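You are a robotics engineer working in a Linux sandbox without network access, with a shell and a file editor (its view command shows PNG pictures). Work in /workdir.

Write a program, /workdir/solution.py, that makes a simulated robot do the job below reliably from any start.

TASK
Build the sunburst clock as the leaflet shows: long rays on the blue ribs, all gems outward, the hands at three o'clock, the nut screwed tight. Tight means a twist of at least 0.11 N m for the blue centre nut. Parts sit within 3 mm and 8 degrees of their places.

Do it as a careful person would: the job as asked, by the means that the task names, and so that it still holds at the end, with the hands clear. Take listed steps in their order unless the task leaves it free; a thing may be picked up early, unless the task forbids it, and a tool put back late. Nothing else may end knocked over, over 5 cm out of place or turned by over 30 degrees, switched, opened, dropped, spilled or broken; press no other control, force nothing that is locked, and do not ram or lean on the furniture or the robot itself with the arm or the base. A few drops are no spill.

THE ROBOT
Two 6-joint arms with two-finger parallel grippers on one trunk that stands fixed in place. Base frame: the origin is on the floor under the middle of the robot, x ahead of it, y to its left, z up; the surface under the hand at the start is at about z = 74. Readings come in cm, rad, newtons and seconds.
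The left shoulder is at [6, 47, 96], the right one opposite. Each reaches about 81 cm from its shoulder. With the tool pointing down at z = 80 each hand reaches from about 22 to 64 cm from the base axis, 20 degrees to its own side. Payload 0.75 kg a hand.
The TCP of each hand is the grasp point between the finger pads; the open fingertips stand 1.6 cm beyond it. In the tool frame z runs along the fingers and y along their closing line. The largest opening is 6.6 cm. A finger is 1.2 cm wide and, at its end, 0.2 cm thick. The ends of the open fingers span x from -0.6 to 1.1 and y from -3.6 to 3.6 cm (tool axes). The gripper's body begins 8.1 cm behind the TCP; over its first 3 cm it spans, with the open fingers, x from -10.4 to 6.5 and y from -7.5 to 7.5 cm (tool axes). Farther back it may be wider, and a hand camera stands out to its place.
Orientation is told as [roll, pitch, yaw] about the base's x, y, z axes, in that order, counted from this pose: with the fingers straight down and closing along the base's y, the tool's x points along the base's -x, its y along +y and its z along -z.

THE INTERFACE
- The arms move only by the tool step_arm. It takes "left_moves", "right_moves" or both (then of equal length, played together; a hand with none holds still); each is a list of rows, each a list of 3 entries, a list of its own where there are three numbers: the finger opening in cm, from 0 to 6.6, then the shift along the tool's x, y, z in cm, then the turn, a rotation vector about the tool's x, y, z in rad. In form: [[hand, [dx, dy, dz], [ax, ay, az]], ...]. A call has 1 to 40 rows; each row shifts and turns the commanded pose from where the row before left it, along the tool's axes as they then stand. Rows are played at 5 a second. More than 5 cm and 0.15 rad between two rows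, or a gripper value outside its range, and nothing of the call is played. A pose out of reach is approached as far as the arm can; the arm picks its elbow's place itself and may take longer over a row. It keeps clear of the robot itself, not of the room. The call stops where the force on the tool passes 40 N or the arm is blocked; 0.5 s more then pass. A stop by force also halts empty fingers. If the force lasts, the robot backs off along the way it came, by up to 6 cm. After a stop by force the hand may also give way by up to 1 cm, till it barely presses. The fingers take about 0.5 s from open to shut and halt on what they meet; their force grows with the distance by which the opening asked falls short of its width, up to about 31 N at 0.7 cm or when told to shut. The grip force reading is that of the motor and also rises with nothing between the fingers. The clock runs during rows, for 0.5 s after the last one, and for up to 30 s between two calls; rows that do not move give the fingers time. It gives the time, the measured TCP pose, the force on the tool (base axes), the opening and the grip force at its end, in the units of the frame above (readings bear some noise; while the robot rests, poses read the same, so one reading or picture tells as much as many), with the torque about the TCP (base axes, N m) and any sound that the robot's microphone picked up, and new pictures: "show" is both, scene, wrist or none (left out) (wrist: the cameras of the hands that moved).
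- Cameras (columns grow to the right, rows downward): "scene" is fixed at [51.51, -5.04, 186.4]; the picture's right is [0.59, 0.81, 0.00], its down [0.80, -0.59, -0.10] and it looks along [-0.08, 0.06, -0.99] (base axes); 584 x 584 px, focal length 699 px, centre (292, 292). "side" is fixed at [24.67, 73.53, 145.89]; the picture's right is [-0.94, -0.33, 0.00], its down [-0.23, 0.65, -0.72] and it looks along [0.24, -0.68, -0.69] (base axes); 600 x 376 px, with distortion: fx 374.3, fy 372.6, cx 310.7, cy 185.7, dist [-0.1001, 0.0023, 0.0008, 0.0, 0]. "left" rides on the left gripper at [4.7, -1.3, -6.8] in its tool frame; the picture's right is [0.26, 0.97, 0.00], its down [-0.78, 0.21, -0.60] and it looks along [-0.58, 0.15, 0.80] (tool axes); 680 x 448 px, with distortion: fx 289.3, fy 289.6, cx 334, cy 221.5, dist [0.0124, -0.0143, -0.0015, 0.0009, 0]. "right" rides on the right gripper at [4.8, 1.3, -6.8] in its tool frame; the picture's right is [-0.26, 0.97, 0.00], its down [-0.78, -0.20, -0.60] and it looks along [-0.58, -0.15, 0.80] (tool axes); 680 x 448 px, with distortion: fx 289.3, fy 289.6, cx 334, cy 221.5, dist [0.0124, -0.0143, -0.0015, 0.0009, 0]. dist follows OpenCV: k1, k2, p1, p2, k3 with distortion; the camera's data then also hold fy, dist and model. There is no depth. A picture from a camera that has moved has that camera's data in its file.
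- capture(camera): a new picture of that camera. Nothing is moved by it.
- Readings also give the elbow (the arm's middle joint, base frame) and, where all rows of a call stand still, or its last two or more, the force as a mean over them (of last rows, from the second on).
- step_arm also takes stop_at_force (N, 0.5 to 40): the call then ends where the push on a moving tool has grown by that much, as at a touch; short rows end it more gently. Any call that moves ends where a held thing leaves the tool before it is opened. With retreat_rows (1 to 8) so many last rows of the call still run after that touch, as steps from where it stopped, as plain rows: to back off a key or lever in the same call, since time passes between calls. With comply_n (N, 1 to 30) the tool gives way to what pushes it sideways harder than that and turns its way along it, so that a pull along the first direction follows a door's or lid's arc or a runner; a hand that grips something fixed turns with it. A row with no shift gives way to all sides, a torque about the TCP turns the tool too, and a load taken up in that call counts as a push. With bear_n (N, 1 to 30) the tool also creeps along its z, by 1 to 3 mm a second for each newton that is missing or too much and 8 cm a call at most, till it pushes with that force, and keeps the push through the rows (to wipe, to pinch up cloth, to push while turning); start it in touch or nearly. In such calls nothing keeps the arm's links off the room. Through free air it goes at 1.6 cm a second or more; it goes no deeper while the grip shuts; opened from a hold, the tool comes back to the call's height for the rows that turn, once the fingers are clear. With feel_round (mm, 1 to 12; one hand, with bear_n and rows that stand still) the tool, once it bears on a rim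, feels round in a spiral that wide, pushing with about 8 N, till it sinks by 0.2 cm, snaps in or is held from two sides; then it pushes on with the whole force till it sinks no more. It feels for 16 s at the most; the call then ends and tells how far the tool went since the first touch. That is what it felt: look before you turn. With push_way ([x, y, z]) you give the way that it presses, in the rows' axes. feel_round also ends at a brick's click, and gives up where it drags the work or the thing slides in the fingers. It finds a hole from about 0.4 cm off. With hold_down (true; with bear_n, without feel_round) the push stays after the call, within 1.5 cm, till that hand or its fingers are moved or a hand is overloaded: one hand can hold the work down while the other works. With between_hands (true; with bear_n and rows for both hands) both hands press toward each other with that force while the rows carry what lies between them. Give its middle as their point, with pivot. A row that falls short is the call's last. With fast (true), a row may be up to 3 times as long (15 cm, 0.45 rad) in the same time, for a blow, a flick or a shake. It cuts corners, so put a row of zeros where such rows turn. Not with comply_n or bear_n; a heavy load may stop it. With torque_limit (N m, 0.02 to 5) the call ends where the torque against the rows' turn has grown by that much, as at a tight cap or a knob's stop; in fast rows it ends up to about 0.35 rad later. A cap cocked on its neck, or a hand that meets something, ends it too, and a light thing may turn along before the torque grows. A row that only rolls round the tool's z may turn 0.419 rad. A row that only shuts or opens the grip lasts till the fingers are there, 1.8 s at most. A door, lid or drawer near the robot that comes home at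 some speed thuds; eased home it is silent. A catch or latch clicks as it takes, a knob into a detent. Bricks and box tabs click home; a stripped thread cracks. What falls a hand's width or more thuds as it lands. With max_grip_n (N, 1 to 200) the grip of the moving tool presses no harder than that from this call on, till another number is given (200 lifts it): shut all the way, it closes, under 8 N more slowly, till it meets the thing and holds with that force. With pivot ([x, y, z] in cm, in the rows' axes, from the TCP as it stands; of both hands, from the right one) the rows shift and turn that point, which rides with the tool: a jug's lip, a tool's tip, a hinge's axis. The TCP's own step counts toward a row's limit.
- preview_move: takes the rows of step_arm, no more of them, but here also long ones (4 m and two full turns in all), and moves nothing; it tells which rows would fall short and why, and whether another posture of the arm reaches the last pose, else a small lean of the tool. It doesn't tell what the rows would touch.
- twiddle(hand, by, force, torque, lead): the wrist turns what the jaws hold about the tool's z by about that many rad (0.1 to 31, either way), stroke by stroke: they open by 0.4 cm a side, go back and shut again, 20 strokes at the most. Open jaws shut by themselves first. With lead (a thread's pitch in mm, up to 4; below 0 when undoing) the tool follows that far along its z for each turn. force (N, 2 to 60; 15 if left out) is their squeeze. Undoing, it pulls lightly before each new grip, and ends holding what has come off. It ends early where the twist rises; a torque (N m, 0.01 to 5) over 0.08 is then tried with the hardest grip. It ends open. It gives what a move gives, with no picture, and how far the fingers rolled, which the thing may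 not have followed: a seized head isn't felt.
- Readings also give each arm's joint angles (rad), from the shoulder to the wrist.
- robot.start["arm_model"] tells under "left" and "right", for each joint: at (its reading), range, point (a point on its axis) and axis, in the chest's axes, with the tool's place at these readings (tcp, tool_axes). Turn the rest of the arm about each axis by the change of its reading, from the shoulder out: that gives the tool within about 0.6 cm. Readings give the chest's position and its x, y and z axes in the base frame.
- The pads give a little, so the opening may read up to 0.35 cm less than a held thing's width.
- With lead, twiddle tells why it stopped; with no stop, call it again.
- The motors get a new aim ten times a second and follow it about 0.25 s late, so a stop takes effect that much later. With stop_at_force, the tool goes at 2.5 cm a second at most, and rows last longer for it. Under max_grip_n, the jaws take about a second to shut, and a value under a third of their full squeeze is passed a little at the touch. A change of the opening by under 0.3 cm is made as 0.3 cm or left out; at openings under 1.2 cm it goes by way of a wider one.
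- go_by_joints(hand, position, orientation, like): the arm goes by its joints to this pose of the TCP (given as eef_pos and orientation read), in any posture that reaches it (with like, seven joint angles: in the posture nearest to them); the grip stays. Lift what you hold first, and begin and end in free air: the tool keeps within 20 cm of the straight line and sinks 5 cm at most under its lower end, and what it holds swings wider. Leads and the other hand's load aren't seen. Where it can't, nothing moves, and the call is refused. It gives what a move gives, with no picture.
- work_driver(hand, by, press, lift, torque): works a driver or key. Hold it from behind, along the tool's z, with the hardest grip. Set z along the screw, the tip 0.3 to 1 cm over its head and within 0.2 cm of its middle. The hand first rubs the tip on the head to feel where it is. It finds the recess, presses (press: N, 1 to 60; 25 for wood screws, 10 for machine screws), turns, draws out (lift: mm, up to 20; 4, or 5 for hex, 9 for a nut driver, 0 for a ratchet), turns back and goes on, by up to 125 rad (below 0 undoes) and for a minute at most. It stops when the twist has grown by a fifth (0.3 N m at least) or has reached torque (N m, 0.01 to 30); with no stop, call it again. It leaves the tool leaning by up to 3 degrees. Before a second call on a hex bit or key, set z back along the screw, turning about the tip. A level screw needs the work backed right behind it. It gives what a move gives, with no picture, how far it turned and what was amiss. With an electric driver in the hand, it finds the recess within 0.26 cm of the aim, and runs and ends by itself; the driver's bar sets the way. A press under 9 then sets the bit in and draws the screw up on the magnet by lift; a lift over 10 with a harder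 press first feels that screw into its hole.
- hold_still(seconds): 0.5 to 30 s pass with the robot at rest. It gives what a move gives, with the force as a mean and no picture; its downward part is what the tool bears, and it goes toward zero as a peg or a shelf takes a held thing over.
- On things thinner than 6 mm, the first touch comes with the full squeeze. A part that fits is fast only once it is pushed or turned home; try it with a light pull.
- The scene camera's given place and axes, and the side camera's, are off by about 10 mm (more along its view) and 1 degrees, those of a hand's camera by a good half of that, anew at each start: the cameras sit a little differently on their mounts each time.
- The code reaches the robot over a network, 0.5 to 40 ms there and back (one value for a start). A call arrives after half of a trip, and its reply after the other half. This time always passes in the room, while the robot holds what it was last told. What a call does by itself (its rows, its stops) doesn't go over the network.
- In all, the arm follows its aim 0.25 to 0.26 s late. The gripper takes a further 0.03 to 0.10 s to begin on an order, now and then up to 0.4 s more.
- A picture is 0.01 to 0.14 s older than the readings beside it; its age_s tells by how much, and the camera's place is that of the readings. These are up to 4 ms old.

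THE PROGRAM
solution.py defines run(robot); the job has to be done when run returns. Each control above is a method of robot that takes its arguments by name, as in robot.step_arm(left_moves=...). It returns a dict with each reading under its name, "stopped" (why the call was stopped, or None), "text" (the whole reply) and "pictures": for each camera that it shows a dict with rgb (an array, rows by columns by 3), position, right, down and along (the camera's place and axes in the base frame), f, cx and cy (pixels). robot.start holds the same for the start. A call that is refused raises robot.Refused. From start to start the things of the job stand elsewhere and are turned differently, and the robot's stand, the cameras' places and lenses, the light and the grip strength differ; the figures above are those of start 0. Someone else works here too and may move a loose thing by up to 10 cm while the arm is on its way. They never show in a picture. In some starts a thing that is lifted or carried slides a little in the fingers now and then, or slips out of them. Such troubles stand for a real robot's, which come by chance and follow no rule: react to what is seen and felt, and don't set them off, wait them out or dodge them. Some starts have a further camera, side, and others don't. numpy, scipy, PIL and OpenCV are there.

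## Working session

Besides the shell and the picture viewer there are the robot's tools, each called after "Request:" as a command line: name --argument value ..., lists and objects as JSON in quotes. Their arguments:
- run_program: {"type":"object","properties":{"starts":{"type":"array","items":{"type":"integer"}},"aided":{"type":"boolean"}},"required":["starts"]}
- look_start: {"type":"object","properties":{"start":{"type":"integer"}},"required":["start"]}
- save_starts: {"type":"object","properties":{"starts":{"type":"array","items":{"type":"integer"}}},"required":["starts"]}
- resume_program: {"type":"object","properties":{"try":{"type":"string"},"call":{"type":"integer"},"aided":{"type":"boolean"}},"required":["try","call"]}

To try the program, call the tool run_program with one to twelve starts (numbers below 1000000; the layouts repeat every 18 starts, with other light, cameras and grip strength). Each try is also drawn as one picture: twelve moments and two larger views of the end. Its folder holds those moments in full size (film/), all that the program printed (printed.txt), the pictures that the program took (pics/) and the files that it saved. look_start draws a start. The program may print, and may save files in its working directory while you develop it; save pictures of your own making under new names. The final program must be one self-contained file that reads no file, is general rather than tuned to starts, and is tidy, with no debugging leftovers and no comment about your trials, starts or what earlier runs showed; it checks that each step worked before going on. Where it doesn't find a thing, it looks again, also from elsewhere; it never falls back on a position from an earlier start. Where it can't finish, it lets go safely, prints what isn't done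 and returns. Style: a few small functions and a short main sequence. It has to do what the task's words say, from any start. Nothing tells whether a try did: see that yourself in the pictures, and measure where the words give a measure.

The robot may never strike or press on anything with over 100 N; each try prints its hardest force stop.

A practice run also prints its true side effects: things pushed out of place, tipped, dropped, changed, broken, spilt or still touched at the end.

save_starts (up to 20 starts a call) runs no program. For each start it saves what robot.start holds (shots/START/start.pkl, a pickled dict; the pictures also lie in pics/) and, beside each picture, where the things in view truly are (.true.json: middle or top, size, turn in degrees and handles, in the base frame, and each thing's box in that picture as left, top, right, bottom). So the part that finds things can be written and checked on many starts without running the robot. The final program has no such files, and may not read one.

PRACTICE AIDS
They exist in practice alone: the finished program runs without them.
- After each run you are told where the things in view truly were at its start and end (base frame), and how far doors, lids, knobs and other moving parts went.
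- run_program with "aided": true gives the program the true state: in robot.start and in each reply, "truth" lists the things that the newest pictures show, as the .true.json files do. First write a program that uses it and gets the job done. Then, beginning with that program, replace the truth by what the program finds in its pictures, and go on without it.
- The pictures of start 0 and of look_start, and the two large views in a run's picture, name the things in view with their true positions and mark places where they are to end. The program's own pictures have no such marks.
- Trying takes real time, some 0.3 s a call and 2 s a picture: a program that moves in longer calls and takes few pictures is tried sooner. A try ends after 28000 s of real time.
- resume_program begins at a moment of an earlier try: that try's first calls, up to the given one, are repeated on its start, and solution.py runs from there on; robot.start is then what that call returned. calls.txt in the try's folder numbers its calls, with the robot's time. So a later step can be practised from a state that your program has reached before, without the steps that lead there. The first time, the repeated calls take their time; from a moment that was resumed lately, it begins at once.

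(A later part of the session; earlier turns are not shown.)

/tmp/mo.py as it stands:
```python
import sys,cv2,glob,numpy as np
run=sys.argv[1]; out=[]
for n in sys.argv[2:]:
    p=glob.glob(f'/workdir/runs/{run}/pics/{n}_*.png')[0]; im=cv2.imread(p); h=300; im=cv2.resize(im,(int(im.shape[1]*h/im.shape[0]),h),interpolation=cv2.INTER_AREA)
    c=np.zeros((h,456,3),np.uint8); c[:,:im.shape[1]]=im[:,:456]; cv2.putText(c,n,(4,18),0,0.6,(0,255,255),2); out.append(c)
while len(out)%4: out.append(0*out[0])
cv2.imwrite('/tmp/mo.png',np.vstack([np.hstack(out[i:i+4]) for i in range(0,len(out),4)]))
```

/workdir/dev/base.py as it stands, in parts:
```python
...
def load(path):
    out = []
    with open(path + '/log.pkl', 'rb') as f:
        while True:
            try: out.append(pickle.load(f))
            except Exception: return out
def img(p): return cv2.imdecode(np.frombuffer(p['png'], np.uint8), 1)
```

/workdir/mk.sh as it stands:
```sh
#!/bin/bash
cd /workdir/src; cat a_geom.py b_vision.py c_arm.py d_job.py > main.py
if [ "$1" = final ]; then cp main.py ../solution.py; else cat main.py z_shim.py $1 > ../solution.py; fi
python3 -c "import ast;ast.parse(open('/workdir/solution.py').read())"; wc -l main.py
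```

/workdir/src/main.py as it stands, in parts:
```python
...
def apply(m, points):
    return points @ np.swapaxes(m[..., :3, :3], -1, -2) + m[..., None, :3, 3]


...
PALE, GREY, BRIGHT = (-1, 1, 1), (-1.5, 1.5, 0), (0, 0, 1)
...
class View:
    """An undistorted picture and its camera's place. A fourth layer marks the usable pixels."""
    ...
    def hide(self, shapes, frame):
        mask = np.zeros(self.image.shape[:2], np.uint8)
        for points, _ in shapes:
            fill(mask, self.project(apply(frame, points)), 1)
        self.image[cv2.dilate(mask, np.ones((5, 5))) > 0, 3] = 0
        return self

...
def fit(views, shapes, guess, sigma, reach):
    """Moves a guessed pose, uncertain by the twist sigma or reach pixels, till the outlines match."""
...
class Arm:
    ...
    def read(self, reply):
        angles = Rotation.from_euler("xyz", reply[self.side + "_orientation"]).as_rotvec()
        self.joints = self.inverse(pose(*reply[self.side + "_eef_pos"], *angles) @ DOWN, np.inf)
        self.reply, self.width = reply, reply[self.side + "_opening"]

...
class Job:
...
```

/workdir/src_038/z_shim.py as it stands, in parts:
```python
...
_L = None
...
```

View /tmp/mo.png

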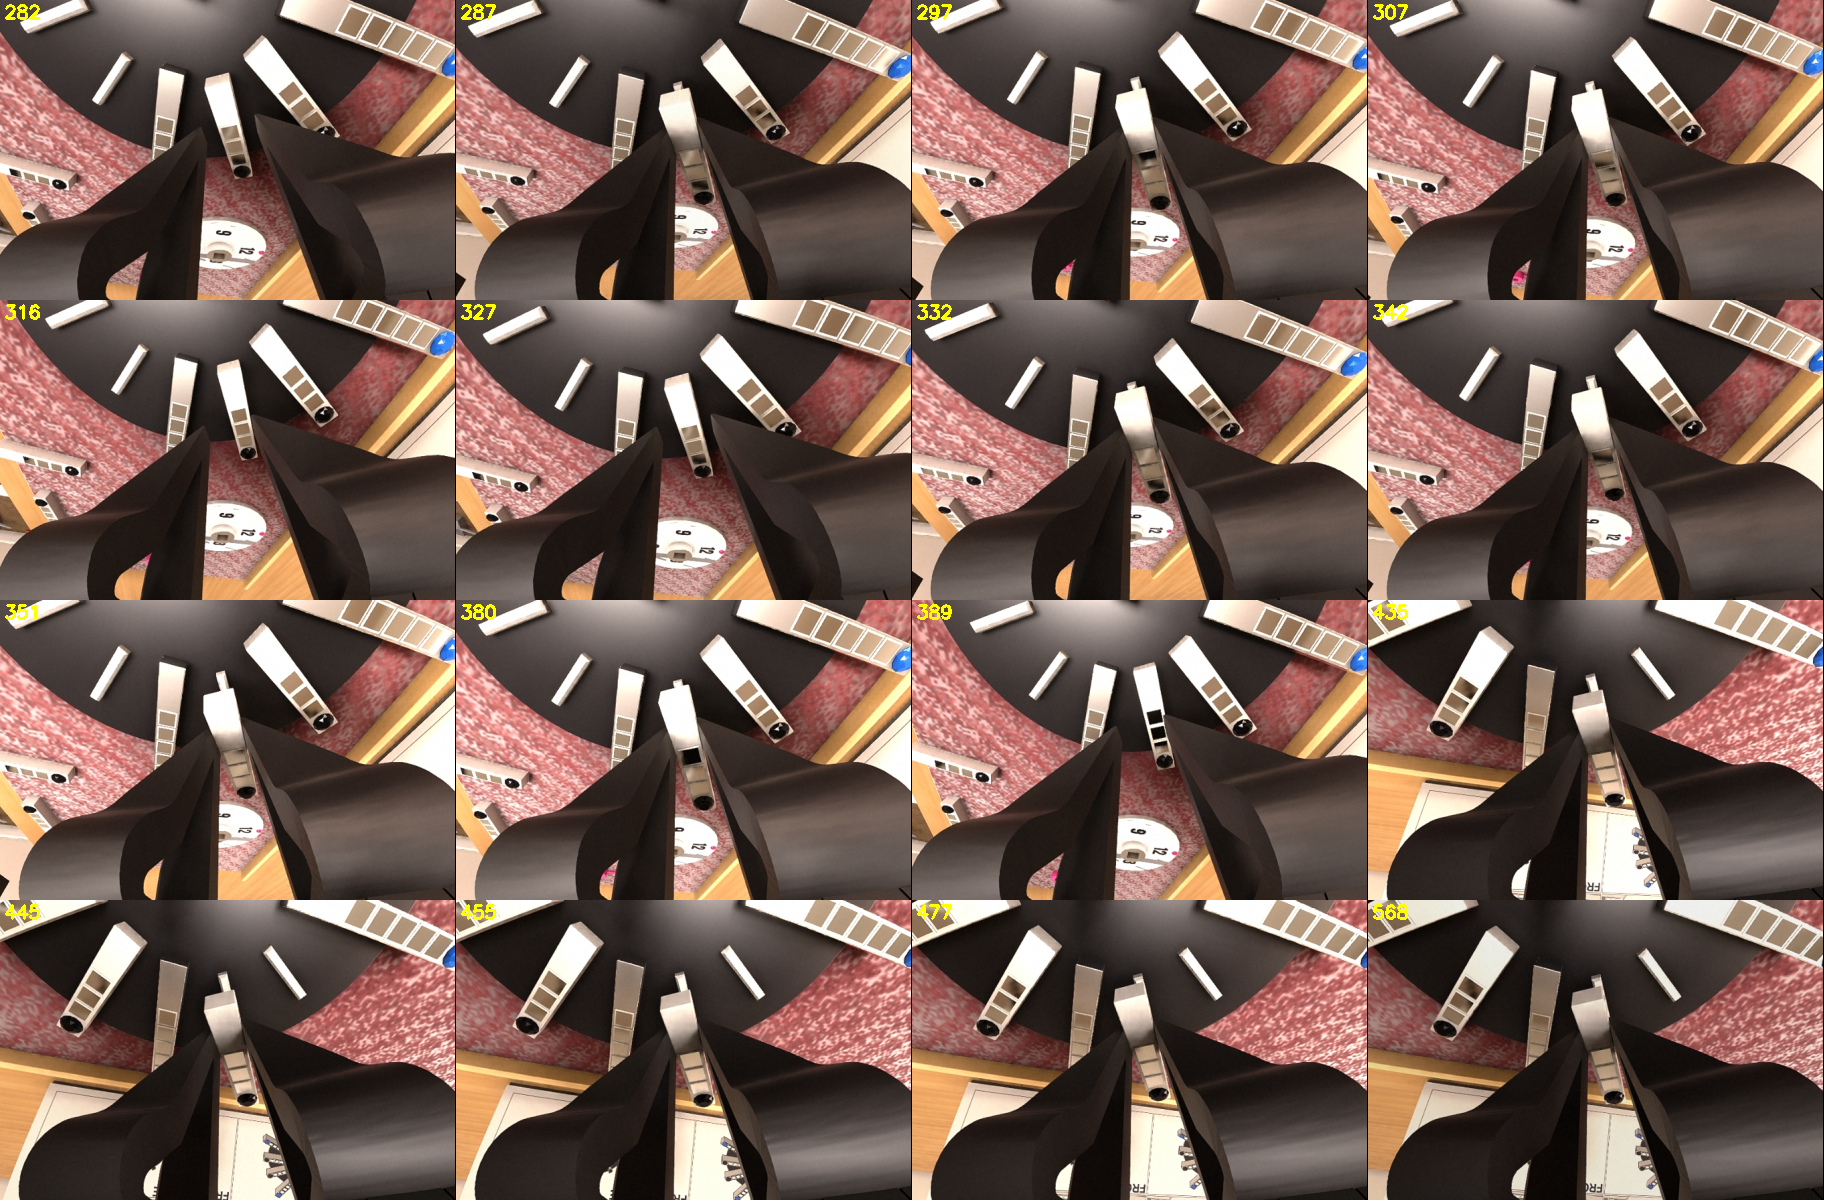

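```bash
cd /workdir; cat > /tmp/x_cap.py <<'E'
class _Cut(BaseException): pass
_next = Job.next_step
def _capped(job, doubtful):
    if _L.last['time'] > 690: raise _Cut()
    return _next(job, doubtful)
Job.next_step = _capped
_whole = _run
def _run(robot):
    try: _whole(robot)
    except _Cut: pass
E
./mk.sh /tmp/x_cap.py
```

```text
1288 main.py
```

Request:
run_program --starts '[204,205]' --aided true

```text
start 204: the program ran to its end; ended at 721 s after 343 calls; force stops 0; side effects: none; picture: runs/040_start204/film.png
truly, at the start (base frame, cm): long ray middle [50.9, 30.2, 75.8], turned -47.0 degrees; short ray middle [32.6, -47.4, 75.8], turned -168.0 degrees; short ray middle [29.8, -37.8, 75.8], turned 5.0 degrees; long ray middle [52.6, 20.8, 75.8], turned 74.0 degrees; short ray middle [36.8, -35.9, 75.8], turned 76.0 degrees; short ray middle [31.2, -28.4, 75.8], turned -97.0 degrees; long ray middle [53.8, 13.5, 75.8], turned -90.0 degrees; short ray middle [33.2, 29.6, 75.8], turned 78.0 degrees; short ray middle [29.4, 21.9, 75.8], turned 135.0 degrees; long ray middle [53.8, 8.6, 75.8], turned -89.0 degrees; short ray middle [29.2, 14.2, 75.8], turned -96.0 degrees; short ray middle [30.2, 7.9, 75.8], turned -92.0 degrees; clock dial middle [51.0, -37.0, 75.7], turned -84.0 degrees; hour hand middle [45.8, -53.6, 75.4], turned 3.0 degrees; minute hand middle [44.2, -48.5, 75.4], turned -90.0 degrees; blue centre nut middle [45.9, 13.4, 76.1], turned 2.0 degrees
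truly, at the end (base frame, cm): long ray middle [43.5, -2.3, 77.9], turned 0.0 degrees; short ray middle [50.4, -15.4, 77.9], turned -120.0 degrees; short ray middle [36.8, -15.4, 77.9], turned 121.0 degrees; long ray middle [34.5, -11.4, 77.9], turned 90.0 degrees; short ray middle [47.5, -18.2, 77.9], turned -150.0 degrees; short ray middle [39.7, -18.2, 77.9], turned 150.0 degrees; long ray middle [52.6, -11.4, 77.9], turned -91.0 degrees; short ray middle [33.2, 29.6, 75.8], turned 78.0 degrees; short ray middle [29.4, 21.9, 75.8], turned 135.0 degrees; long ray middle [43.6, -20.5, 77.9], turned -180.0 degrees; short ray middle [29.2, 14.2, 75.8], turned -96.0 degrees; short ray middle [50.4, -7.5, 77.9], turned -60.0 degrees; clock dial middle [51.0, -37.0, 75.7], turned -84.0 degrees; hour hand middle [45.8, -53.6, 75.4], turned 3.0 degrees; minute hand middle [44.2, -48.5, 75.4], turned -90.0 degrees; blue centre nut middle [45.9, 13.4, 76.1], turned 2.0 degrees
cpu 48 sim 720.9 calls 344

start 205: the program ran to its end; ended at 704 s after 354 calls; force stops 0; side effects: none; picture: runs/040_start205/film.png
truly, at the start (base frame, cm): long ray middle [53.4, 38.8, 74.6], turned 79.0 degrees; short ray middle [34.9, -43.2, 75.8], turned -78.0 degrees; short ray middle [40.4, -36.4, 75.8], turned -3.0 degrees; long ray middle [53.8, 23.5, 75.8], turned -91.0 degrees; short ray middle [34.7, -29.5, 75.8], turned 173.0 degrees; short ray middle [25.8, -26.5, 74.6], turned 25.0 degrees; long ray middle [53.8, 18.5, 75.8], turned -90.0 degrees; short ray middle [26.2, 36.5, 74.6], turned -15.0 degrees; short ray middle [34.5, 23.5, 75.8], turned -91.0 degrees; long ray middle [50.4, 15.2, 75.8], turned 93.0 degrees; short ray middle [31.0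, 16.7, 75.8], turned -69.0 degrees; short ray middle [33.3, 10.2, 75.8], turned 119.0 degrees; clock dial middle [53.2, -29.0, 75.7], turned 169.0 degrees; hour hand middle [46.5, -48.9, 75.4], turned 108.0 degrees; minute hand middle [44.2, -43.5, 75.4], turned -90.0 degrees; blue centre nut middle [42.4, 26.6, 76.1], turned 162.0 degrees
truly, at the end (base frame, cm): long ray middle [43.6, -15.5, 77.9], turned 180.0 degrees; short ray middle [47.5, -13.2, 77.9], turned -150.0 degrees; short ray middle [50.3, -2.5, 77.9], turned -60.0 degrees; long ray middle [34.5, -6.4, 77.9], turned 89.0 degrees; short ray middle [36.8, -10.4, 77.9], turned 120.0 degrees; short ray middle [50.4, -10.3, 77.9], turned -120.0 degrees; long ray middle [52.6, -6.4, 77.9], turned -90.0 degrees; short ray middle [26.2, 36.5, 74.6], turned -15.0 degrees; short ray middle [34.6, 23.5, 75.8], turned -91.0 degrees; long ray middle [43.6, 2.7, 77.9], turned 0.0 degrees; short ray middle [31.0, 16.7, 75.8], turned -69.0 degrees; short ray middle [39.7, -13.2, 77.9], turned 150.0 degrees; clock dial middle [53.2, -29.0, 75.7], turned 169.0 degrees; hour hand middle [46.5, -48.9, 75.4], turned 109.0 degrees; minute hand middle [44.2, -43.5, 75.4], turned -90.0 degrees; blue centre nut middle [42.4, 26.6, 76.1], turned 162.0 degrees
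cpu 49 sim 704.2 calls 355
```

```bash
cd /workdir; cp src_038/solution_final.py solution.py; grep -E "adjust|lower|BUILT|MISHAP|REJECT|PUT DOWN|route" runs/039_start204/trace.txt | cut -c1-200 | head -70
```

```text
grep: runs/039_start204/trace.txt: No such file or directory
```

```bash
cd /workdir; grep -E "adjust|lower|BUILT|MISHAP|REJECT|PUT DOWN|route|look_at_held|follow_clock" runs/040_start204/trace.txt | cut -c1-190 | head -90
```

```text
[35 68s] adjust [ 43.89 -10.91  77.1    0.     0.     0.97] (array([ 1.93,  0.07,  0.16, -2.08,  2.09, -3.83]), array([ 5.14, -0.95, -7.48])) (array([ 0.61, -0.12,  0.21,  0.45, -2.83,  0.1 
[35 68s] adjust [ 43.88 -10.92  77.1    0.     0.     0.93] (array([ 1.93,  0.08,  0.15, -2.1 ,  2.09, -3.78]), array([ 5.13, -0.96, -7.47])) (array([ 0.61, -0.17,  0.25,  0.44, -2.83,  0.16
[35 68s] route long ray [50.63 30.52 75.58] left grip [1.08 0.   1.22] tilt 12 to [0.  9.1] None
[39 89s] route long ray [50.44 30.99 75.51] left grip [1.08 0.   1.22] tilt 12 to [0.  9.1] None
[46 101s]       fit look_at_held held 1 sup 0.80/0.80 sc 319 at [43.33 -1.38 80.29] moved [-0.12  0.05  0.05 -0.06 -2.02 -0.1 ]
[46 101s]       fit look_at_held held 1 sup 0.81/0.81 sc 322 at [43.32 -1.37 80.27] moved [-0.14  0.06  0.07 -0.15 -2.37 -0.08]
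[46 101s]       fit follow_clock clock 1 sup 0.64/0.64 sc 206 at [ 43.76 -10.98  77.18] moved [-0.12 -0.05  0.08 -0.   -0.04  0.52]
[51 113s]    lower 0.11 span 57.1
[54 116s] BUILT long ray 1 1.5
[54 116s] route long ray [52.38 21.27 75.58] left grip [-1.83  0.    1.22] tilt 0 to [-9.1  0. ] [34.94  1.8  75.58  0.    0.   31.45]
[56 122s] route long ray [52.38 21.66 75.55] left grip [-1.83  0.    1.22] tilt 0 to [-9.1  0. ] [34.94  1.8  75.58  0.    0.   31.45]
[66 141s] PUT DOWN long ray [34.94  1.8  75.58]
[66 141s] route long ray [34.94  1.8  75.58] right grip [-1.17  0.    1.22] tilt 0 to [-9.1  0. ] None
[70 155s] route long ray [35.42  1.93 75.57] right grip [-1.17  0.    1.22] tilt 0 to [-9.1  0. ] None
[77 169s]       fit look_at_held held 1 sup 0.69/0.69 sc 313 at [ 36.51 -11.18  80.43] moved [ 0.08  0.03 -0.12 -0.01  0.21  1.49]
[77 169s]       fit look_at_held held 1 sup 0.64/0.64 sc 238 at [ 34.85 -11.14  79.99] moved [-1.58 -0.06  0.32 -0.03 -0.9   1.47]
[77 169s]       fit follow_clock clock 1 sup 0.56/0.56 sc 323 at [ 43.91 -10.95  77.07] moved [ 0.14  0.02 -0.03  0.05 -0.03 -0.52]
[82 180s]    lower 0.17 span 47.0
[85 184s] BUILT long ray 2 1.5
[85 184s] route long ray [53.88 14.02 75.58] left grip [-1.83  0.    1.22] tilt 0 to [9.1 0. ] [35.2   1.91 75.58  0.    0.   30.93]
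[89 202s] route long ray [53.69 14.26 75.55] left grip [-1.17  0.    1.22] tilt 0 to [9.1 0. ] [35.2   1.91 75.58  0.    0.   30.93]
[99 224s] PUT DOWN long ray [35.2   1.91 75.58]
[99 224s] route long ray [35.2   1.91 75.58] right grip [-1.3  0.   1.3] tilt 6 to [9.1 0. ] None
[103 238s] route long ray [35.67  2.32 75.56] right grip [-1.3  0.   1.3] tilt 6 to [9.1 0. ] None
[110 248s]       fit look_at_held held 1 sup 0.73/0.73 sc 137 at [ 51.67 -11.01  80.13] moved [ 0.05 -0.01  0.14  0.06 -0.23  0.22]
[110 248s]       fit look_at_held held 1 sup 0.75/0.75 sc 138 at [ 51.67 -10.94  80.53] moved [ 0.01  0.07 -0.25 -0.11 -4.39 -1.01]
[110 248s]       fit follow_clock clock 1 sup 0.91/0.91 sc 372 at [ 43.94 -10.95  77.05] moved [ 0.03  0.   -0.05  0.01  0.01  0.45]
[117 265s]    lower 0.07 span 56.8
[120 270s] BUILT long ray 3 1.5
[120 270s] route long ray [53.88  9.02 75.58] left grip [-1.44  0.    1.36] tilt 12 to [-0.  -9.1] [35.13  1.84 75.58  0.    0.   31.38]
[124 284s] route long ray [53.71  9.39 75.59] left grip [-2.96  0.    1.23] tilt 6 to [-0.  -9.1] [  35.13    1.84   75.58   -0.     -0.   -148.62]
[134 309s] PUT DOWN long ray [35.13  1.84 75.58]
[134 309s] route long ray [35.13  1.84 75.58] right grip [-1.04  0.    1.23] tilt 6 to [-0.  -9.1] None
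[138 325s] route long ray [35.34  2.09 75.6 ] right grip [-1.04  0.    1.23] tilt 6 to [-0.  -9.1] None
[146 343s]       fit look_at_held held 1 sup 0.42/0.42 sc 277 at [ 44.2  -18.95  80.53] moved [ 0.03  0.03 -0.19 -0.28  2.34 -0.07]
[146 343s]       fit look_at_held held 1 sup 0.62/0.62 sc 271 at [ 44.17 -19.18  80.21] moved [-0.22 -0.01  0.11 -0.04  0.47 -0.29]
[146 343s]       fit follow_clock clock 1 sup 0.58/0.58 sc 310 at [ 43.79 -10.92  77.07] moved [-0.14  0.03 -0.03  0.03  0.03 -0.45]
[155 367s]    lower 0.27 span 46.5
[158 370s] BUILT long ray 4 1.5
[158 370s] route short ray [ 33.63 -46.48  75.58] right grip [-1.17  0.    1.22] tilt 0 to [ 6.8  -3.93] None
[160 373s] route short ray [ 33.48 -47.02  75.59] right grip [-1.17  0.    1.22] tilt 0 to [ 6.8  -3.93] None
[167 384s]       fit look_at_held held 1 sup 0.93/0.93 sc 234 at [ 49.15 -13.82  80.49] moved [ 0.05  0.01 -0.1  -0.02  0.33 -0.61]
[167 384s]       fit look_at_held held 1 sup 0.92/0.92 sc 233 at [ 49.13 -13.8   80.53] moved [ 0.07  0.02 -0.14  0.01  0.66 -0.53]
[167 384s]       fit follow_clock clock 1 sup 0.75/0.75 sc 965 at [ 43.95 -10.91  77.13] moved [ 0.16  0.01  0.03 -0.1  -0.09  0.83]
[171 392s]    lower 0.06 span 54.8
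[174 396s] BUILT short ray 5 1.5
[174 396s] route short ray [ 37.63 -35.23  75.58] right grip [-1.17  0.    1.22] tilt 0 to [ 3.93 -6.8 ] None
[176 402s] route short ray [ 37.48 -35.46  75.62] right grip [-1.17  0.    1.22] tilt 0 to [ 3.93 -6.8 ] None
[183 417s]       fit look_at_held held 1 sup 0.68/0.68 sc 114 at [ 47.26 -16.42  80.28] moved [ 0.02  0.   -0.09  0.23  0.45 -0.47]
[183 417s]       fit look_at_held held 1 sup 0.36/0.36 sc 109 at [ 47.2  -16.24  80.78] moved [  0.21   0.05  -0.58   0.01 -14.51  -1.02]
[183 417s]       fit follow_clock clock 1 sup 0.91/0.91 sc 1106 at [ 43.9  -10.9   77.11] moved [-0.05  0.    0.01 -0.08 -0.06  0.05]
[187 425s]    lower 0.08 span 51.4
[190 428s] BUILT short ray 6 1.5
[190 428s] route short ray [ 31.88 -27.73  75.58] right grip [-1.17  0.    1.22] tilt 0 to [-3.93 -6.8 ] None
[192 431s] route short ray [ 31.69 -28.    75.59] right grip [-1.17  0.    1.22] tilt 0 to [-3.93 -6.8 ] None
[194 434s] MISHAP the short ray cannot be taken from where it seemed to be
[199 442s] route short ray [ 35.9  -31.01  75.58] right grip [-1.17  0.    1.22] tilt 0 to [-3.93 -6.8 ] None
[201 448s] route short ray [ 35.72 -31.26  75.58] right grip [-1.17  0.    1.22] tilt 0 to [-3.93 -6.8 ] None
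[208 460s]       fit look_at_held held 1 sup 0.93/0.93 sc 186 at [ 40.96 -16.59  80.44] moved [-0.06  0.   -0.04 -0.05 -0.17  0.02]
[208 460s]       fit look_at_held held 1 sup 0.90/0.90 sc 194 at [ 40.99 -16.56  80.49] moved [-0.02  0.01 -0.09  0.13  0.12  0.07]
[208 460s]       fit follow_clock clock 1 sup 0.78/0.78 sc 1208 at [ 43.84 -10.98  77.12] moved [-0.07 -0.07  0.02 -0.11  0.15 -0.93]
[212 468s]    lower 0.04 span 46.1
[215 472s] BUILT short ray 7 1.5
[215 472s] route short ray [ 30.9  -37.26  75.58] right grip [-1.83  0.    1.22] tilt 0 to [-6.8  -3.92] None
[217 474s] route short ray [ 30.53 -37.52  75.62] right grip [-1.83  0.    1.22] tilt 0 to [-6.8  -3.92] None
[224 486s]       fit look_at_held held 1 sup 0.96/0.96 sc 549 at [ 38.31 -14.37  80.43] moved [ 0.05  0.01 -0.05  0.02  1.85  0.54]
[224 486s]       fit look_at_held held 1 sup 1.00/1.00 sc 546 at [ 38.31 -14.37  80.42] moved [ 0.05  0.   -0.04 -0.12  1.84  0.63]
[224 486s]       fit follow_clock clock 1 sup 0.86/0.86 sc 881 at [ 43.81 -10.95  77.1 ] moved [-0.03  0.03  0.   -0.19  0.14  0.11]
[228 494s]    lower 0.09 span 45.9
[231 497s] BUILT short ray 8 1.5
[231 497s] route short ray [30.65  7.99 75.58] right grip [-1.3  0.   1.3] tilt 6 to [6.8  3.92] None
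[233 500s] route short ray [30.39  8.36 75.58] right grip [-1.3  0.   1.3] tilt 6 to [6.8  3.92] None
[240 510s]       fit look_at_held held 1 sup 0.72/0.72 sc 112 at [49.09 -8.28 80.71] moved [ 0.4   0.07 -0.17  0.31 -2.79  0.15]
[240 510s]       fit look_at_held held 1 sup 0.80/0.80 sc 124 at [48.98 -8.32 80.86] moved [ 0.49  0.09 -0.33  0.35 -1.58  0.21]
[240 510s]       fit follow_clock clock 1 sup 0.84/0.84 sc 1241 at [ 43.89 -10.99  77.15] moved [ 0.09 -0.05  0.05 -0.05 -0.03 -0.01]
[247 528s]    lower 0.74 span 58.2
[249 531s]       fit look_at_held held 1 sup 0.87/0.87 sc 111 at [49.5  -7.86 80.42] moved [ 0.36  0.04 -0.16 -0.06 -4.21 -0.36]
[249 531s]       fit look_at_held held 1 sup 0.89/0.89 sc 123 at [49.46 -7.87 80.49] moved [ 0.39  0.05 -0.22 -0.05 -3.81 -0.34]
[249 531s]       fit follow_clock clock 1 sup 0.82/0.82 sc 1111 at [ 43.88 -10.95  77.16] moved [-0.02  0.04  0.06  0.03 -0.03  0.  ]
[256 549s]    lower 0.71 span 58.7
[258 552s]       fit look_at_held held 1 sup 0.64/0.64 sc 91 at [49.8  -7.6  80.33] moved [-0.   -0.    0.04  0.11 -0.08  0.78]
[258 552s]       fit look_at_held held 1 sup 0.90/0.90 sc 137 at [49.48 -7.74 80.53] moved [ 0.34  0.04 -0.17 -0.12 -5.57 -0.42]
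[258 552s]       fit follow_clock clock 1 sup 0.84/0.84 sc 1158 at [ 43.91 -10.9   77.16] moved [ 0.03  0.06  0.06 -0.05 -0.02 -0.05]
[265 569s]    lower 0.78 span 59.2
[270 578s] PUT DOWN short ray [36.7   1.99 75.58]
[270 578s] route short ray [36.7   1.99 75.58] right grip [-1.3  0.   1.3] tilt 6 to [6.8  3.92] None
[272 579s] route short ray [36.97  2.16 75.57] right grip [-1.3  0.   1.3] tilt 6 to [6.8  3.92] None
[279 589s]       fit look_at_held held 1 sup 0.74/0.74 sc 102 at [49.33 -8.03 80.8 ] moved [ 0.46  0.08 -0.23 -0.02 -2.2  -0.01]
[279 589s]       fit look_at_held held 1 sup 0.79/0.79 sc 116 at [49.27 -8.06 80.91] moved [ 0.52  0.08 -0.35  0.51 -1.38 -0.13]
[279 589s]       fit follow_clock clock 1 sup 0.76/0.76 sc 1084 at [ 43.87 -10.93  77.16] moved [-0.04 -0.04  0.06 -0.02 -0.01  0.05]
```

```bash
cd /workdir; grep -E "adjust|lower|BUILT|MISHAP|REJECT|PUT DOWN|FEEL|SLID|NOT LOC" runs/040_start205/trace.txt | cut -c1-170 | head -50; python3 /tmp/mo.py 038_start205 295 297 299 320 322 324 337 341
```

```text
[35 68s] adjust [43.17 -6.53 77.08  0.    0.   -0.58] (array([-0.67,  0.27,  0.06,  1.81,  0.19,  7.14]), array([ 4.94, -1.31, -7.05])) (array([-0.  ,  0.06, -0.1 , -0.31
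[35 68s] adjust [43.18 -6.53 77.08  0.    0.   -0.57] (array([-0.67,  0.26,  0.07,  1.83,  0.17,  7.11]), array([ 4.94, -1.3 , -7.05])) (array([-0.01,  0.1 , -0.14, -0.31
[54 126s]    lower 0.22 span 57.6
[57 129s] BUILT long ray 1 1.5
[70 161s]    lower 0.08 span 57.7
[73 164s] BUILT long ray 2 1.5
[93 192s] FEEL True [0.3  0.17 0.16] 2.6
[99 205s] PUT DOWN long ray [51.35  8.25 75.56]
[113 240s] PUT DOWN long ray [33.28  2.45 75.56]
[131 286s]    lower 0.36 span 49.2
[138 300s]    lower 0.16 span 49.1
[141 303s] BUILT long ray 3 1.5
[155 334s] PUT DOWN long ray [36.33  4.45 75.56]
[176 367s] FEEL True [-0.02 -0.16  0.1 ] 2.6
[184 384s]    lower 0.04 span 55.8
[187 387s] BUILT long ray 4 1.5
[200 413s]    lower 0.14 span 53.1
[203 416s] BUILT short ray 5 1.5
[220 453s]    lower 0.23 span 49.9
[229 476s] BUILT short ray 6 2.5
[235 491s] REJECT short ray [  -6.56   -3.73    1.    -10.76   -2.23 -150.91]
[248 519s]    lower 0.04 span 47.4
[251 522s] BUILT short ray 6 1.5
[267 559s]    lower 0.12 span 57.0
[270 562s] BUILT short ray 7 1.5
[285 593s]    lower 0.11 span 41.4
[288 596s] BUILT short ray 8 1.5
[308 623s] FEEL False [0.21 0.06 0.44] 16.8
[312 629s] SLID 1
[330 654s] FEEL True [-0.14 -0.25  0.15] 2.7
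[337 670s] PUT DOWN short ray [ 34.41 -21.4   75.56]
[351 702s]    lower 0.11 span 56.9
[354 704s] BUILT short ray 9 1.5
```

View /tmp/mo.png

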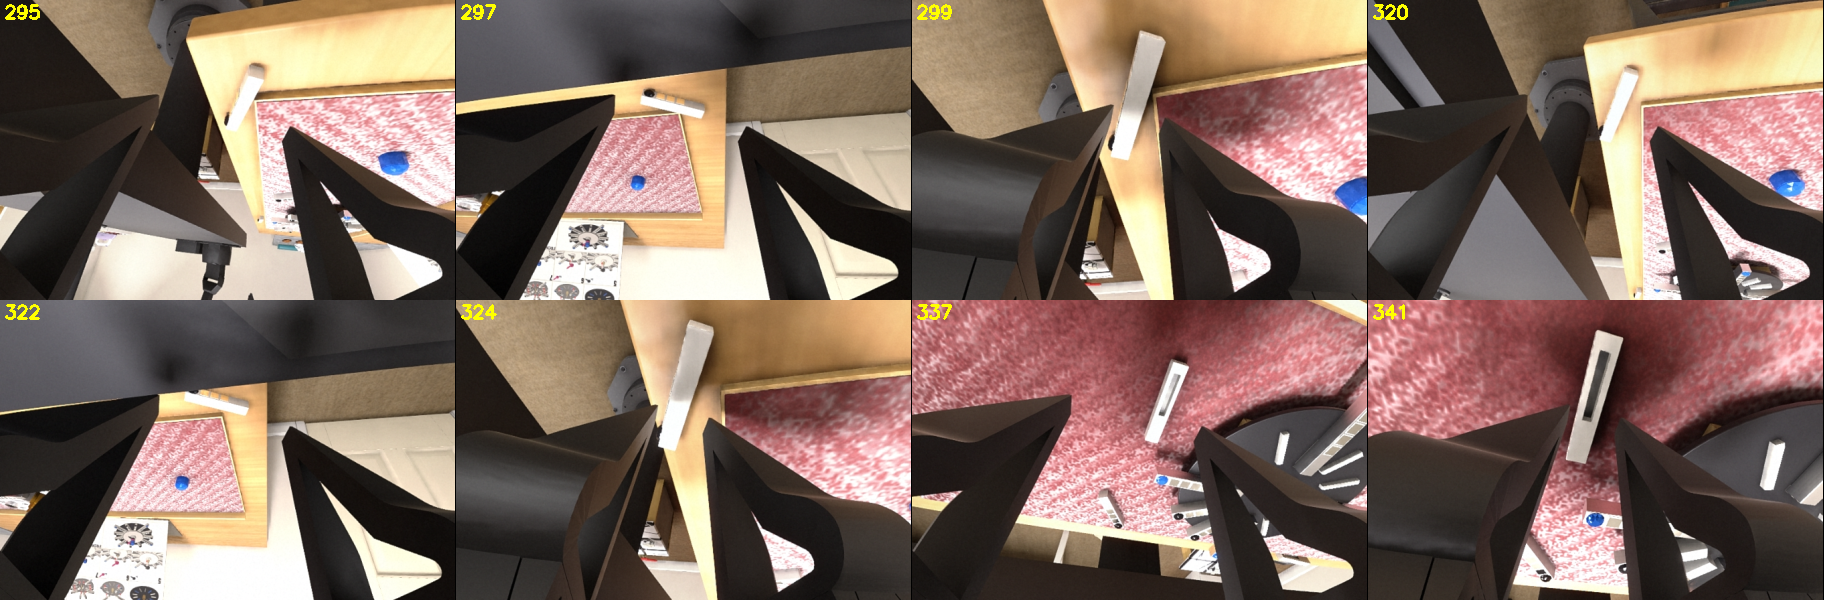

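```bash
cd /workdir/dev; cat st.py base.py | head -70; cat fv.py | head -40
```

```text
import sys,time,types; sys.path.insert(0,'/workdir/dev')
import base
exec(open('/workdir/src/main.py').read()); exec(open('/workdir/src/z_shim.py').read())
def restore(run,n):
    log=base.load('/workdir/runs/'+run); now=[l['reply'] for l in log[:n+1] if 'left_eef_pos' in l['reply']][-1]
    return _restore(types.SimpleNamespace(start=now),run,n)
import numpy as np, cv2, os, pickle, time
from scipy.spatial.transform import Rotation as Rot
DOWN = np.diag([-1.0, 1.0, -1.0])
def rpy(r, p, y): return Rot.from_euler('xyz', [r, p, y]).as_matrix() @ DOWN
def rv(v): return Rot.from_rotvec(v).as_matrix()
class Logged:
    """records every call and reply in log.pkl"""
    def __init__(s, robot):
        s.robot, s.start, s.Refused = robot, robot.start, robot.Refused
        s.f = open('log.pkl', 'wb'); s.n = 0; s.note = None; s.put('start', {}, robot.start)
    def put(s, name, kw, r):
        r = dict(r); pics = {}
        for c, p in (r.get('pictures') or {}).items():
            p = dict(p); p['png'] = cv2.imencode('.png', p.pop('rgb')[:, :, ::-1])[1].tobytes(); pics[c] = p
        r['pictures'] = pics
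        pickle.dump(dict(n=s.n, call=name, kw=kw, reply=r, note=s.note, wall=time.time()), s.f); s.f.flush(); s.n += 1; s.note = None
    def __getattr__(s, name):
        def call(**kw):
            r = getattr(s.robot, name)(**kw); s.put(name, kw, r); return r
        return call
class Arm:
    def __init__(s, robot, side):
        s.robot, s.side = robot, side
        s.take(robot.start); s.cp, s.cR = s.p.copy(), s.R.copy(); s.grip = 6.6
    def take(s, r):
        s.r = r
        s.p = np.array(r[s.side + '_eef_pos']); s.R = rpy(*r[s.side + '_orientation'])
    def rows(s, p, R, grip, step=3.0, turn=0.14):
        p = np.array(p, float)
        w = Rot.from_matrix(s.cR.T @ R).as_rotvec()
        n = int(max(1, np.ceil(np.linalg.norm(p - s.cp) / step), np.ceil(np.linalg.norm(w) / turn)))
        out = []
        d = (p - s.cp) / n
        for i in range(n):
            out.append([grip, list(map(float, s.cR.T @ d)), list(map(float, w / n))])
            s.cR = s.cR @ rv(w / n)
        s.cp = p
        return out
    def go(s, p, R, grip=None, still=2, step=3.0, quiet=False, **kw):
        if grip is not None: s.grip = grip
        rows = s.rows(p, R, s.grip, step) + [[s.grip, [0, 0, 0], [0, 0, 0]]] * still
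        while rows:
            s.robot.note = dict(side=s.side, cp=s.cp.copy(), cR=s.cR.copy())
            r = s.robot.step_arm(**{s.side + '_moves': rows[:40]}, **kw); rows = rows[40:]
        s.take(r)
        extra = [l for l in r['text'].split('\n') if not l.startswith(('left', 'right', 'chest', 'time'))]
        if not quiet or extra: print(s.robot.n - 1, s.side, np.round(s.cp, 1), 'err', np.round(s.p - s.cp, 2), 'F', r[s.side + '_wrist_force'], 'op', r[s.side + '_opening'], r['stopped'], extra)
        if np.linalg.norm(s.p - s.cp) > 2: s.cp, s.cR = s.p.copy(), s.R.copy()
        return r
def tool(head, tilt=0.0, lean=None):
    """fingers down, tool's -x toward head; tilt>0 swings the fingers toward lean (default head)"""
    lean = head if lean is None else lean
    return rv(np.array([np.sin(lean), -np.cos(lean), 0]) * tilt) @ rpy(0, 0, head)
def load(path):
    out = []
    with open(path + '/log.pkl', 'rb') as f:
        while True:
            try: out.append(pickle.load(f))
            except Exception: return out
def img(p): return cv2.imdecode(np.frombuffer(p['png'], np.uint8), 1)
"""python3 fv.py RUN cols scale w h sel...   sel: n (call number; best fit there) or by=name filter"""
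import sys; sys.path.insert(0,'/workdir/dev')
from t1 import *
def loadall(path):
    out=[]; f=open(path,'rb')
    while True:
        try: out.append(pickle.load(f))
        except EOFError: return out
class Run:
    def __init__(s,run):
        run=run if '/' in run else '/workdir/runs/'+run
        s.log=base.load(run); s.recs=loadall(run+'/fits.pkl'); s.fits=[r for r in s.recs if r['what']=='fit' and r['views'][-1][0]]
    def view(s,n,place,hidden):
        v=View(pic(s.log[n[0]]['reply']['pictures'][n[1]]),place)
        for h in hidden: v.hide(*h)
        return v
    def views(s,f): return [s.view(*v) for v in f['views']]
def montage(ims,cols,name='m'):
    while len(ims)%cols: ims.append(np.zeros_like(ims[0]))
    cv2.imwrite(f'/workdir/pics/{name}.png',np.vstack([np.hstack(ims[i:i+cols]) for i in range(0,len(ims),cols)]))
if __name__=='__main__':
    cols,sc,w,h=int(sys.argv[1]),float(sys.argv[2]),int(sys.argv[3]),int(sys.argv[4]); ims=[]
    for a in sys.argv[5:]:
        if '_start' in a: r=Run(a); continue
        if a.isdigit(): F=[max([f for f in r.fits if f['n']==int(a)],key=lambda f:f['score'])]
        else: F=[f for f in r.fits if all(k in f['by']+' '+f['name'] for k in a.split(','))]
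        for f in F: ims.append(overlay(r.views(f)[-1],f['shapes'],f['pose'],sc,(w,h),f"{f['n']} {f['by']} {f['support']:.2f}",gamma=1))
    montage(ims,cols)
```

```bash
cd /workdir/dev; cat > hx.py <<'E'
import sys,glob,os,pickle; sys.path.insert(0,'/workdir/dev')
os.environ['OMP_NUM_THREADS']=os.environ['OPENBLAS_NUM_THREADS']='1'
import base
exec(open('/workdir/src/main.py').read()); cv2.setNumThreads(1)
def loadall(path):
    out=[]; f=open(path,'rb')
    while True:
        try: out.append(pickle.load(f))
        except EOFError: return out
def cases(run):
    log=base.load(run); R=[r for r in loadall(run+'/fits.pkl') if r['what']=='fit']; out=[]
    for i,f in enumerate(R[:-2]):
        if f['by']=='look_at_held' and R[i+1]['by']=='look_at_held' and R[i+2]['by']=='follow_clock' and len(f['shapes'][0][0])==8 and len(f['shapes'])>4:
            (n,cam),place,hid=f['views'][0]; T=[t for t in log[n]['reply'].get('truth') or [] if 'ray' in t['name']]
            ck=R[i+2]['pose']; seated=[t for t in T if abs(t['centre'][2]-77.9)<0.06]
            held=[t for t in T if t['centre'][2]>79.3]
            if not seated or len(held)!=1 or R[i+2]['support']<0.5: continue
            cs=[np.array(t['centre'][:2])-(9.1 if 'long' in t['name'] else 7.85)*np.array([np.cos(a),np.sin(a)]) for t in seated for a in [np.radians(t['yaw']+90)]]
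            true=np.array(held[0]['centre'][:2])-np.median(cs,0)+ck[:2,3]
            p=dict(log[n]['reply']['pictures'][cam])
            out.append(dict(run=os.path.basename(run),n=n,p=p,place=place,hid=hid,shapes=f['shapes'],pad=f['guess'],true=true,z=held[0]['centre'][2]-77.9+0.58+ck[2,3]))
    return out
def err(c,at):
    b=apply(at,c['shapes'][0][0]); ax=b[4:].mean(0)-b[:4].mean(0); ax=ax[:2]/norm(ax[:2]); d=b.mean(0)[:2]-c['true']
    return d@ax, d@[-ax[1],ax[0]], b.mean(0)[2]-c['z']
def measure(c,shapes):
    p=dict(c['p']); p['rgb']=base.img(p)[:,:,::-1]; v=View(p,c['place'])
    for h in c['hid']: v.hide(*h)
    still=fit([v],shapes,c['pad'],(0.25,0.06,0.15,0.015,0.05,0.03),8); slid=fit([v],shapes,c['pad'],(0.8,0.06,0.5,0.015,0.2,0.03),40)
    return (slid if slid.score>1.15*still.score+10 else still)
def work(run):
    out=[]
    for c in cases(run):
        s=c['shapes']; both=[(s[0][0],PALE)]+s[1:]
        a,b=measure(c,s),measure(c,both)
        out.append((c['run'],c['n'],err(c,c['pad']),err(c,a.pose),err(c,b.pose),a.support,b.support))
    return out
if __name__=='__main__':
    from multiprocessing import Pool
    runs=sorted(glob.glob('/workdir/runs/040_*')+glob.glob('/workdir/runs/03[134]_*'))[::-1]
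    O=sum(Pool(2).map(work,runs,1),[]); pickle.dump(O,open('/tmp/hx.pkl','wb'))
    np.set_printoptions(precision=2,suppress=True,linewidth=200)
    for k,name in ((2,'nominal'),(3,'now'),(4,'both')):
        E=np.array([o[k] for o in O]); print(name,len(E),'mean',E.mean(0),'sd',E.std(0),'|x|>.25',(abs(E[:,0])>.25).sum(),'|x|>.35',(abs(E[:,0])>.35).sum(),'|y|>.2',(abs(E[:,1])>.2).sum())
    print('min support',min(o[5] for o in O),min(o[6] for o in O))
    for o in O:
        if max(abs(o[3][0]),abs(o[4][0]))>0.27: print(o[0],o[1],*[np.array(x) for x in o[2:5]],'%.2f %.2f'%o[5:])
E
time timeout 400 python3 hx.py
```

```text
nominal 286 mean [-0.03 -0.03  0.02] sd [0.1  0.09 0.12] |x|>.25 9 |x|>.35 2 |y|>.2 4
now 286 mean [-0.05 -0.01  0.05] sd [0.16 0.09 0.13] |x|>.25 37 |x|>.35 21 |y|>.2 4
both 286 mean [ 0.   -0.02  0.01] sd [0.11 0.09 0.13] |x|>.25 12 |x|>.35 5 |y|>.2 6
min support 0.29850746268656714 0.3333333333333333
040_start204 77 [0.27 0.14 0.05] [0.19 0.13 0.16] [ 0.51  0.1  -0.11] 0.64 0.72
040_start204 110 [0.02 0.17 0.14] [-0.02  0.15  0.  ] [0.32 0.16 0.12] 0.74 0.67
040_start204 240 [-0.    0.09  0.02] [-0.41  0.16  0.21] [-0.01  0.13  0.1 ] 0.72 0.78
040_start204 249 [ 0.    0.09 -0.06] [-0.34  0.14  0.16] [-0.36  0.13  0.19] 0.87 0.72
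040_start204 258 [ 0.01  0.13 -0.1 ] [-0.33  0.18  0.19] [-0.31  0.18  0.18] 0.86 0.74
040_start204 279 [-0.02  0.15 -0.08] [-0.47  0.22  0.12] [-0.58  0.23  0.24] 0.75 0.73
040_start204 288 [ 0.05  0.05 -0.1 ] [-0.33  0.1   0.08] [ 0.09  0.07 -0.07] 0.88 0.88
040_start204 297 [ 0.04  0.11 -0.11] [-0.36  0.15  0.15] [ 0.14  0.03 -0.33] 0.89 0.57
040_start204 318 [ 0.07  0.1  -0.04] [-0.35  0.14  0.14] [ 0.11  0.1  -0.  ] 0.84 0.91
040_start204 327 [-0.    0.07 -0.04] [-0.42  0.1   0.19] [0.03 0.07 0.01] 0.90 0.88
034_start68 221 [-0.16  0.02 -0.02] [-0.32  0.06  0.08] [ 0.02  0.04 -0.01] 0.82 0.74
033_start61 192 [-0.04 -0.15  0.74] [-0.91 -0.15  0.06] [-0.19 -0.    0.39] 0.38 0.35
033_start61 295 [-0.09 -0.17  0.13] [-0.32 -0.12  0.04] [-0.04 -0.16 -0.05] 0.84 0.83
033_start61 554 [-0.2  -0.1   0.08] [-0.42  0.04  0.17] [-0.02 -0.07  0.05] 0.72 0.77
033_start61 563 [-0.14 -0.09  0.09] [-0.35  0.05  0.16] [ 0.08 -0.08 -0.16] 0.66 0.47
033_start33 163 [-0.17 -0.16  0.1 ] [-0.4  -0.15  0.09] [-0.41 -0.16  0.11] 0.61 0.44
033_start33 187 [-0.12 -0.15  0.24] [-0.5  -0.21  0.19] [-0.42 -0.23  0.13] 0.39 0.33
033_start33 196 [-0.07 -0.16  0.45] [-0.36 -0.1   0.7 ] [ 0.06 -0.19  0.38] 0.30 0.37
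033_start33 205 [-0.07 -0.06  0.18] [-0.43 -0.01  0.22] [-0.02 -0.13  0.27] 0.57 0.37
033_start33 226 [-0.04 -0.16  0.03] [-0.31 -0.18  0.08] [-0.01 -0.17 -0.06] 0.48 0.60
033_start33 399 [-0.14 -0.13  0.15] [-0.37 -0.09  0.22] [-0.07 -0.12  0.11] 0.74 0.86
033_start33 409 [-0.15 -0.11  0.12] [-0.41 -0.07  0.16] [-0.08 -0.11  0.01] 0.78 0.86
033_start19 92 [-0.01  0.11  0.04] [-0.13  0.16  0.24] [ 0.27  0.09 -0.15] 0.48 0.59
033_start19 286 [ 0.32 -0.04  0.38] [0.31 0.05 0.32] [ 0.1  -0.    0.16] 0.73 0.71
033_start19 295 [ 0.36 -0.01  0.37] [0.38 0.09 0.36] [0.14 0.06 0.31] 0.58 0.69
033_start19 303 [ 0.35 -0.    0.42] [0.39 0.1  0.42] [0.13 0.03 0.22] 0.59 0.63
033_start19 377 [-0.24 -0.04 -0.01] [-0.53  0.04  0.21] [-0.08 -0.02  0.05] 0.69 0.91
033_start19 389 [-0.18 -0.04  0.02] [-0.36 -0.03 -0.34] [-0.   -0.04 -0.02] 0.42 0.93
031_start31 385 [-0.1  -0.02  0.  ] [-0.28  0.01  0.03] [-0.04 -0.01  0.01] 0.58 0.90
031_start28 92 [0.12 0.08 0.02] [ 0.11  0.05 -0.1 ] [ 0.29  0.06 -0.07] 0.78 0.57
031_start28 270 [-0.    0.07  0.03] [-0.44  0.16  0.1 ] [ 0.06  0.12 -0.16] 0.67 0.49
031_start28 322 [-0.    0.01 -0.14] [-0.62  0.09  0.29] [ 0.09  0.05 -0.22] 0.71 0.59
031_start24 73 [-0.26  0.25  0.03] [-0.29  0.3  -0.12] [-0.31  0.35 -0.18] 0.85 0.54
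031_start24 234 [-0.03  0.11 -0.04] [-0.28  0.12  0.08] [ 0.06  0.09 -0.02] 0.76 0.88
031_start24 243 [-0.01  0.08 -0.07] [-0.32  0.14  0.15] [ 0.09  0.   -0.28] 0.73 0.78
031_start24 252 [-0.03  0.06  0.07] [-0.3   0.14  0.06] [-0.17  0.06  0.02] 0.66 0.56
031_start23 264 [-0.06  0.01 -0.03] [-0.27 -0.01  0.22] [-0.02  0.03 -0.01] 0.76 0.67
031_start20 186 [-0.23 -0.08  0.05] [-0.51  0.01  0.07] [-0.01 -0.04 -0.05] 0.76 0.89
real	0m57.616s
user	1m51.342s
sys	0m1.335s
```

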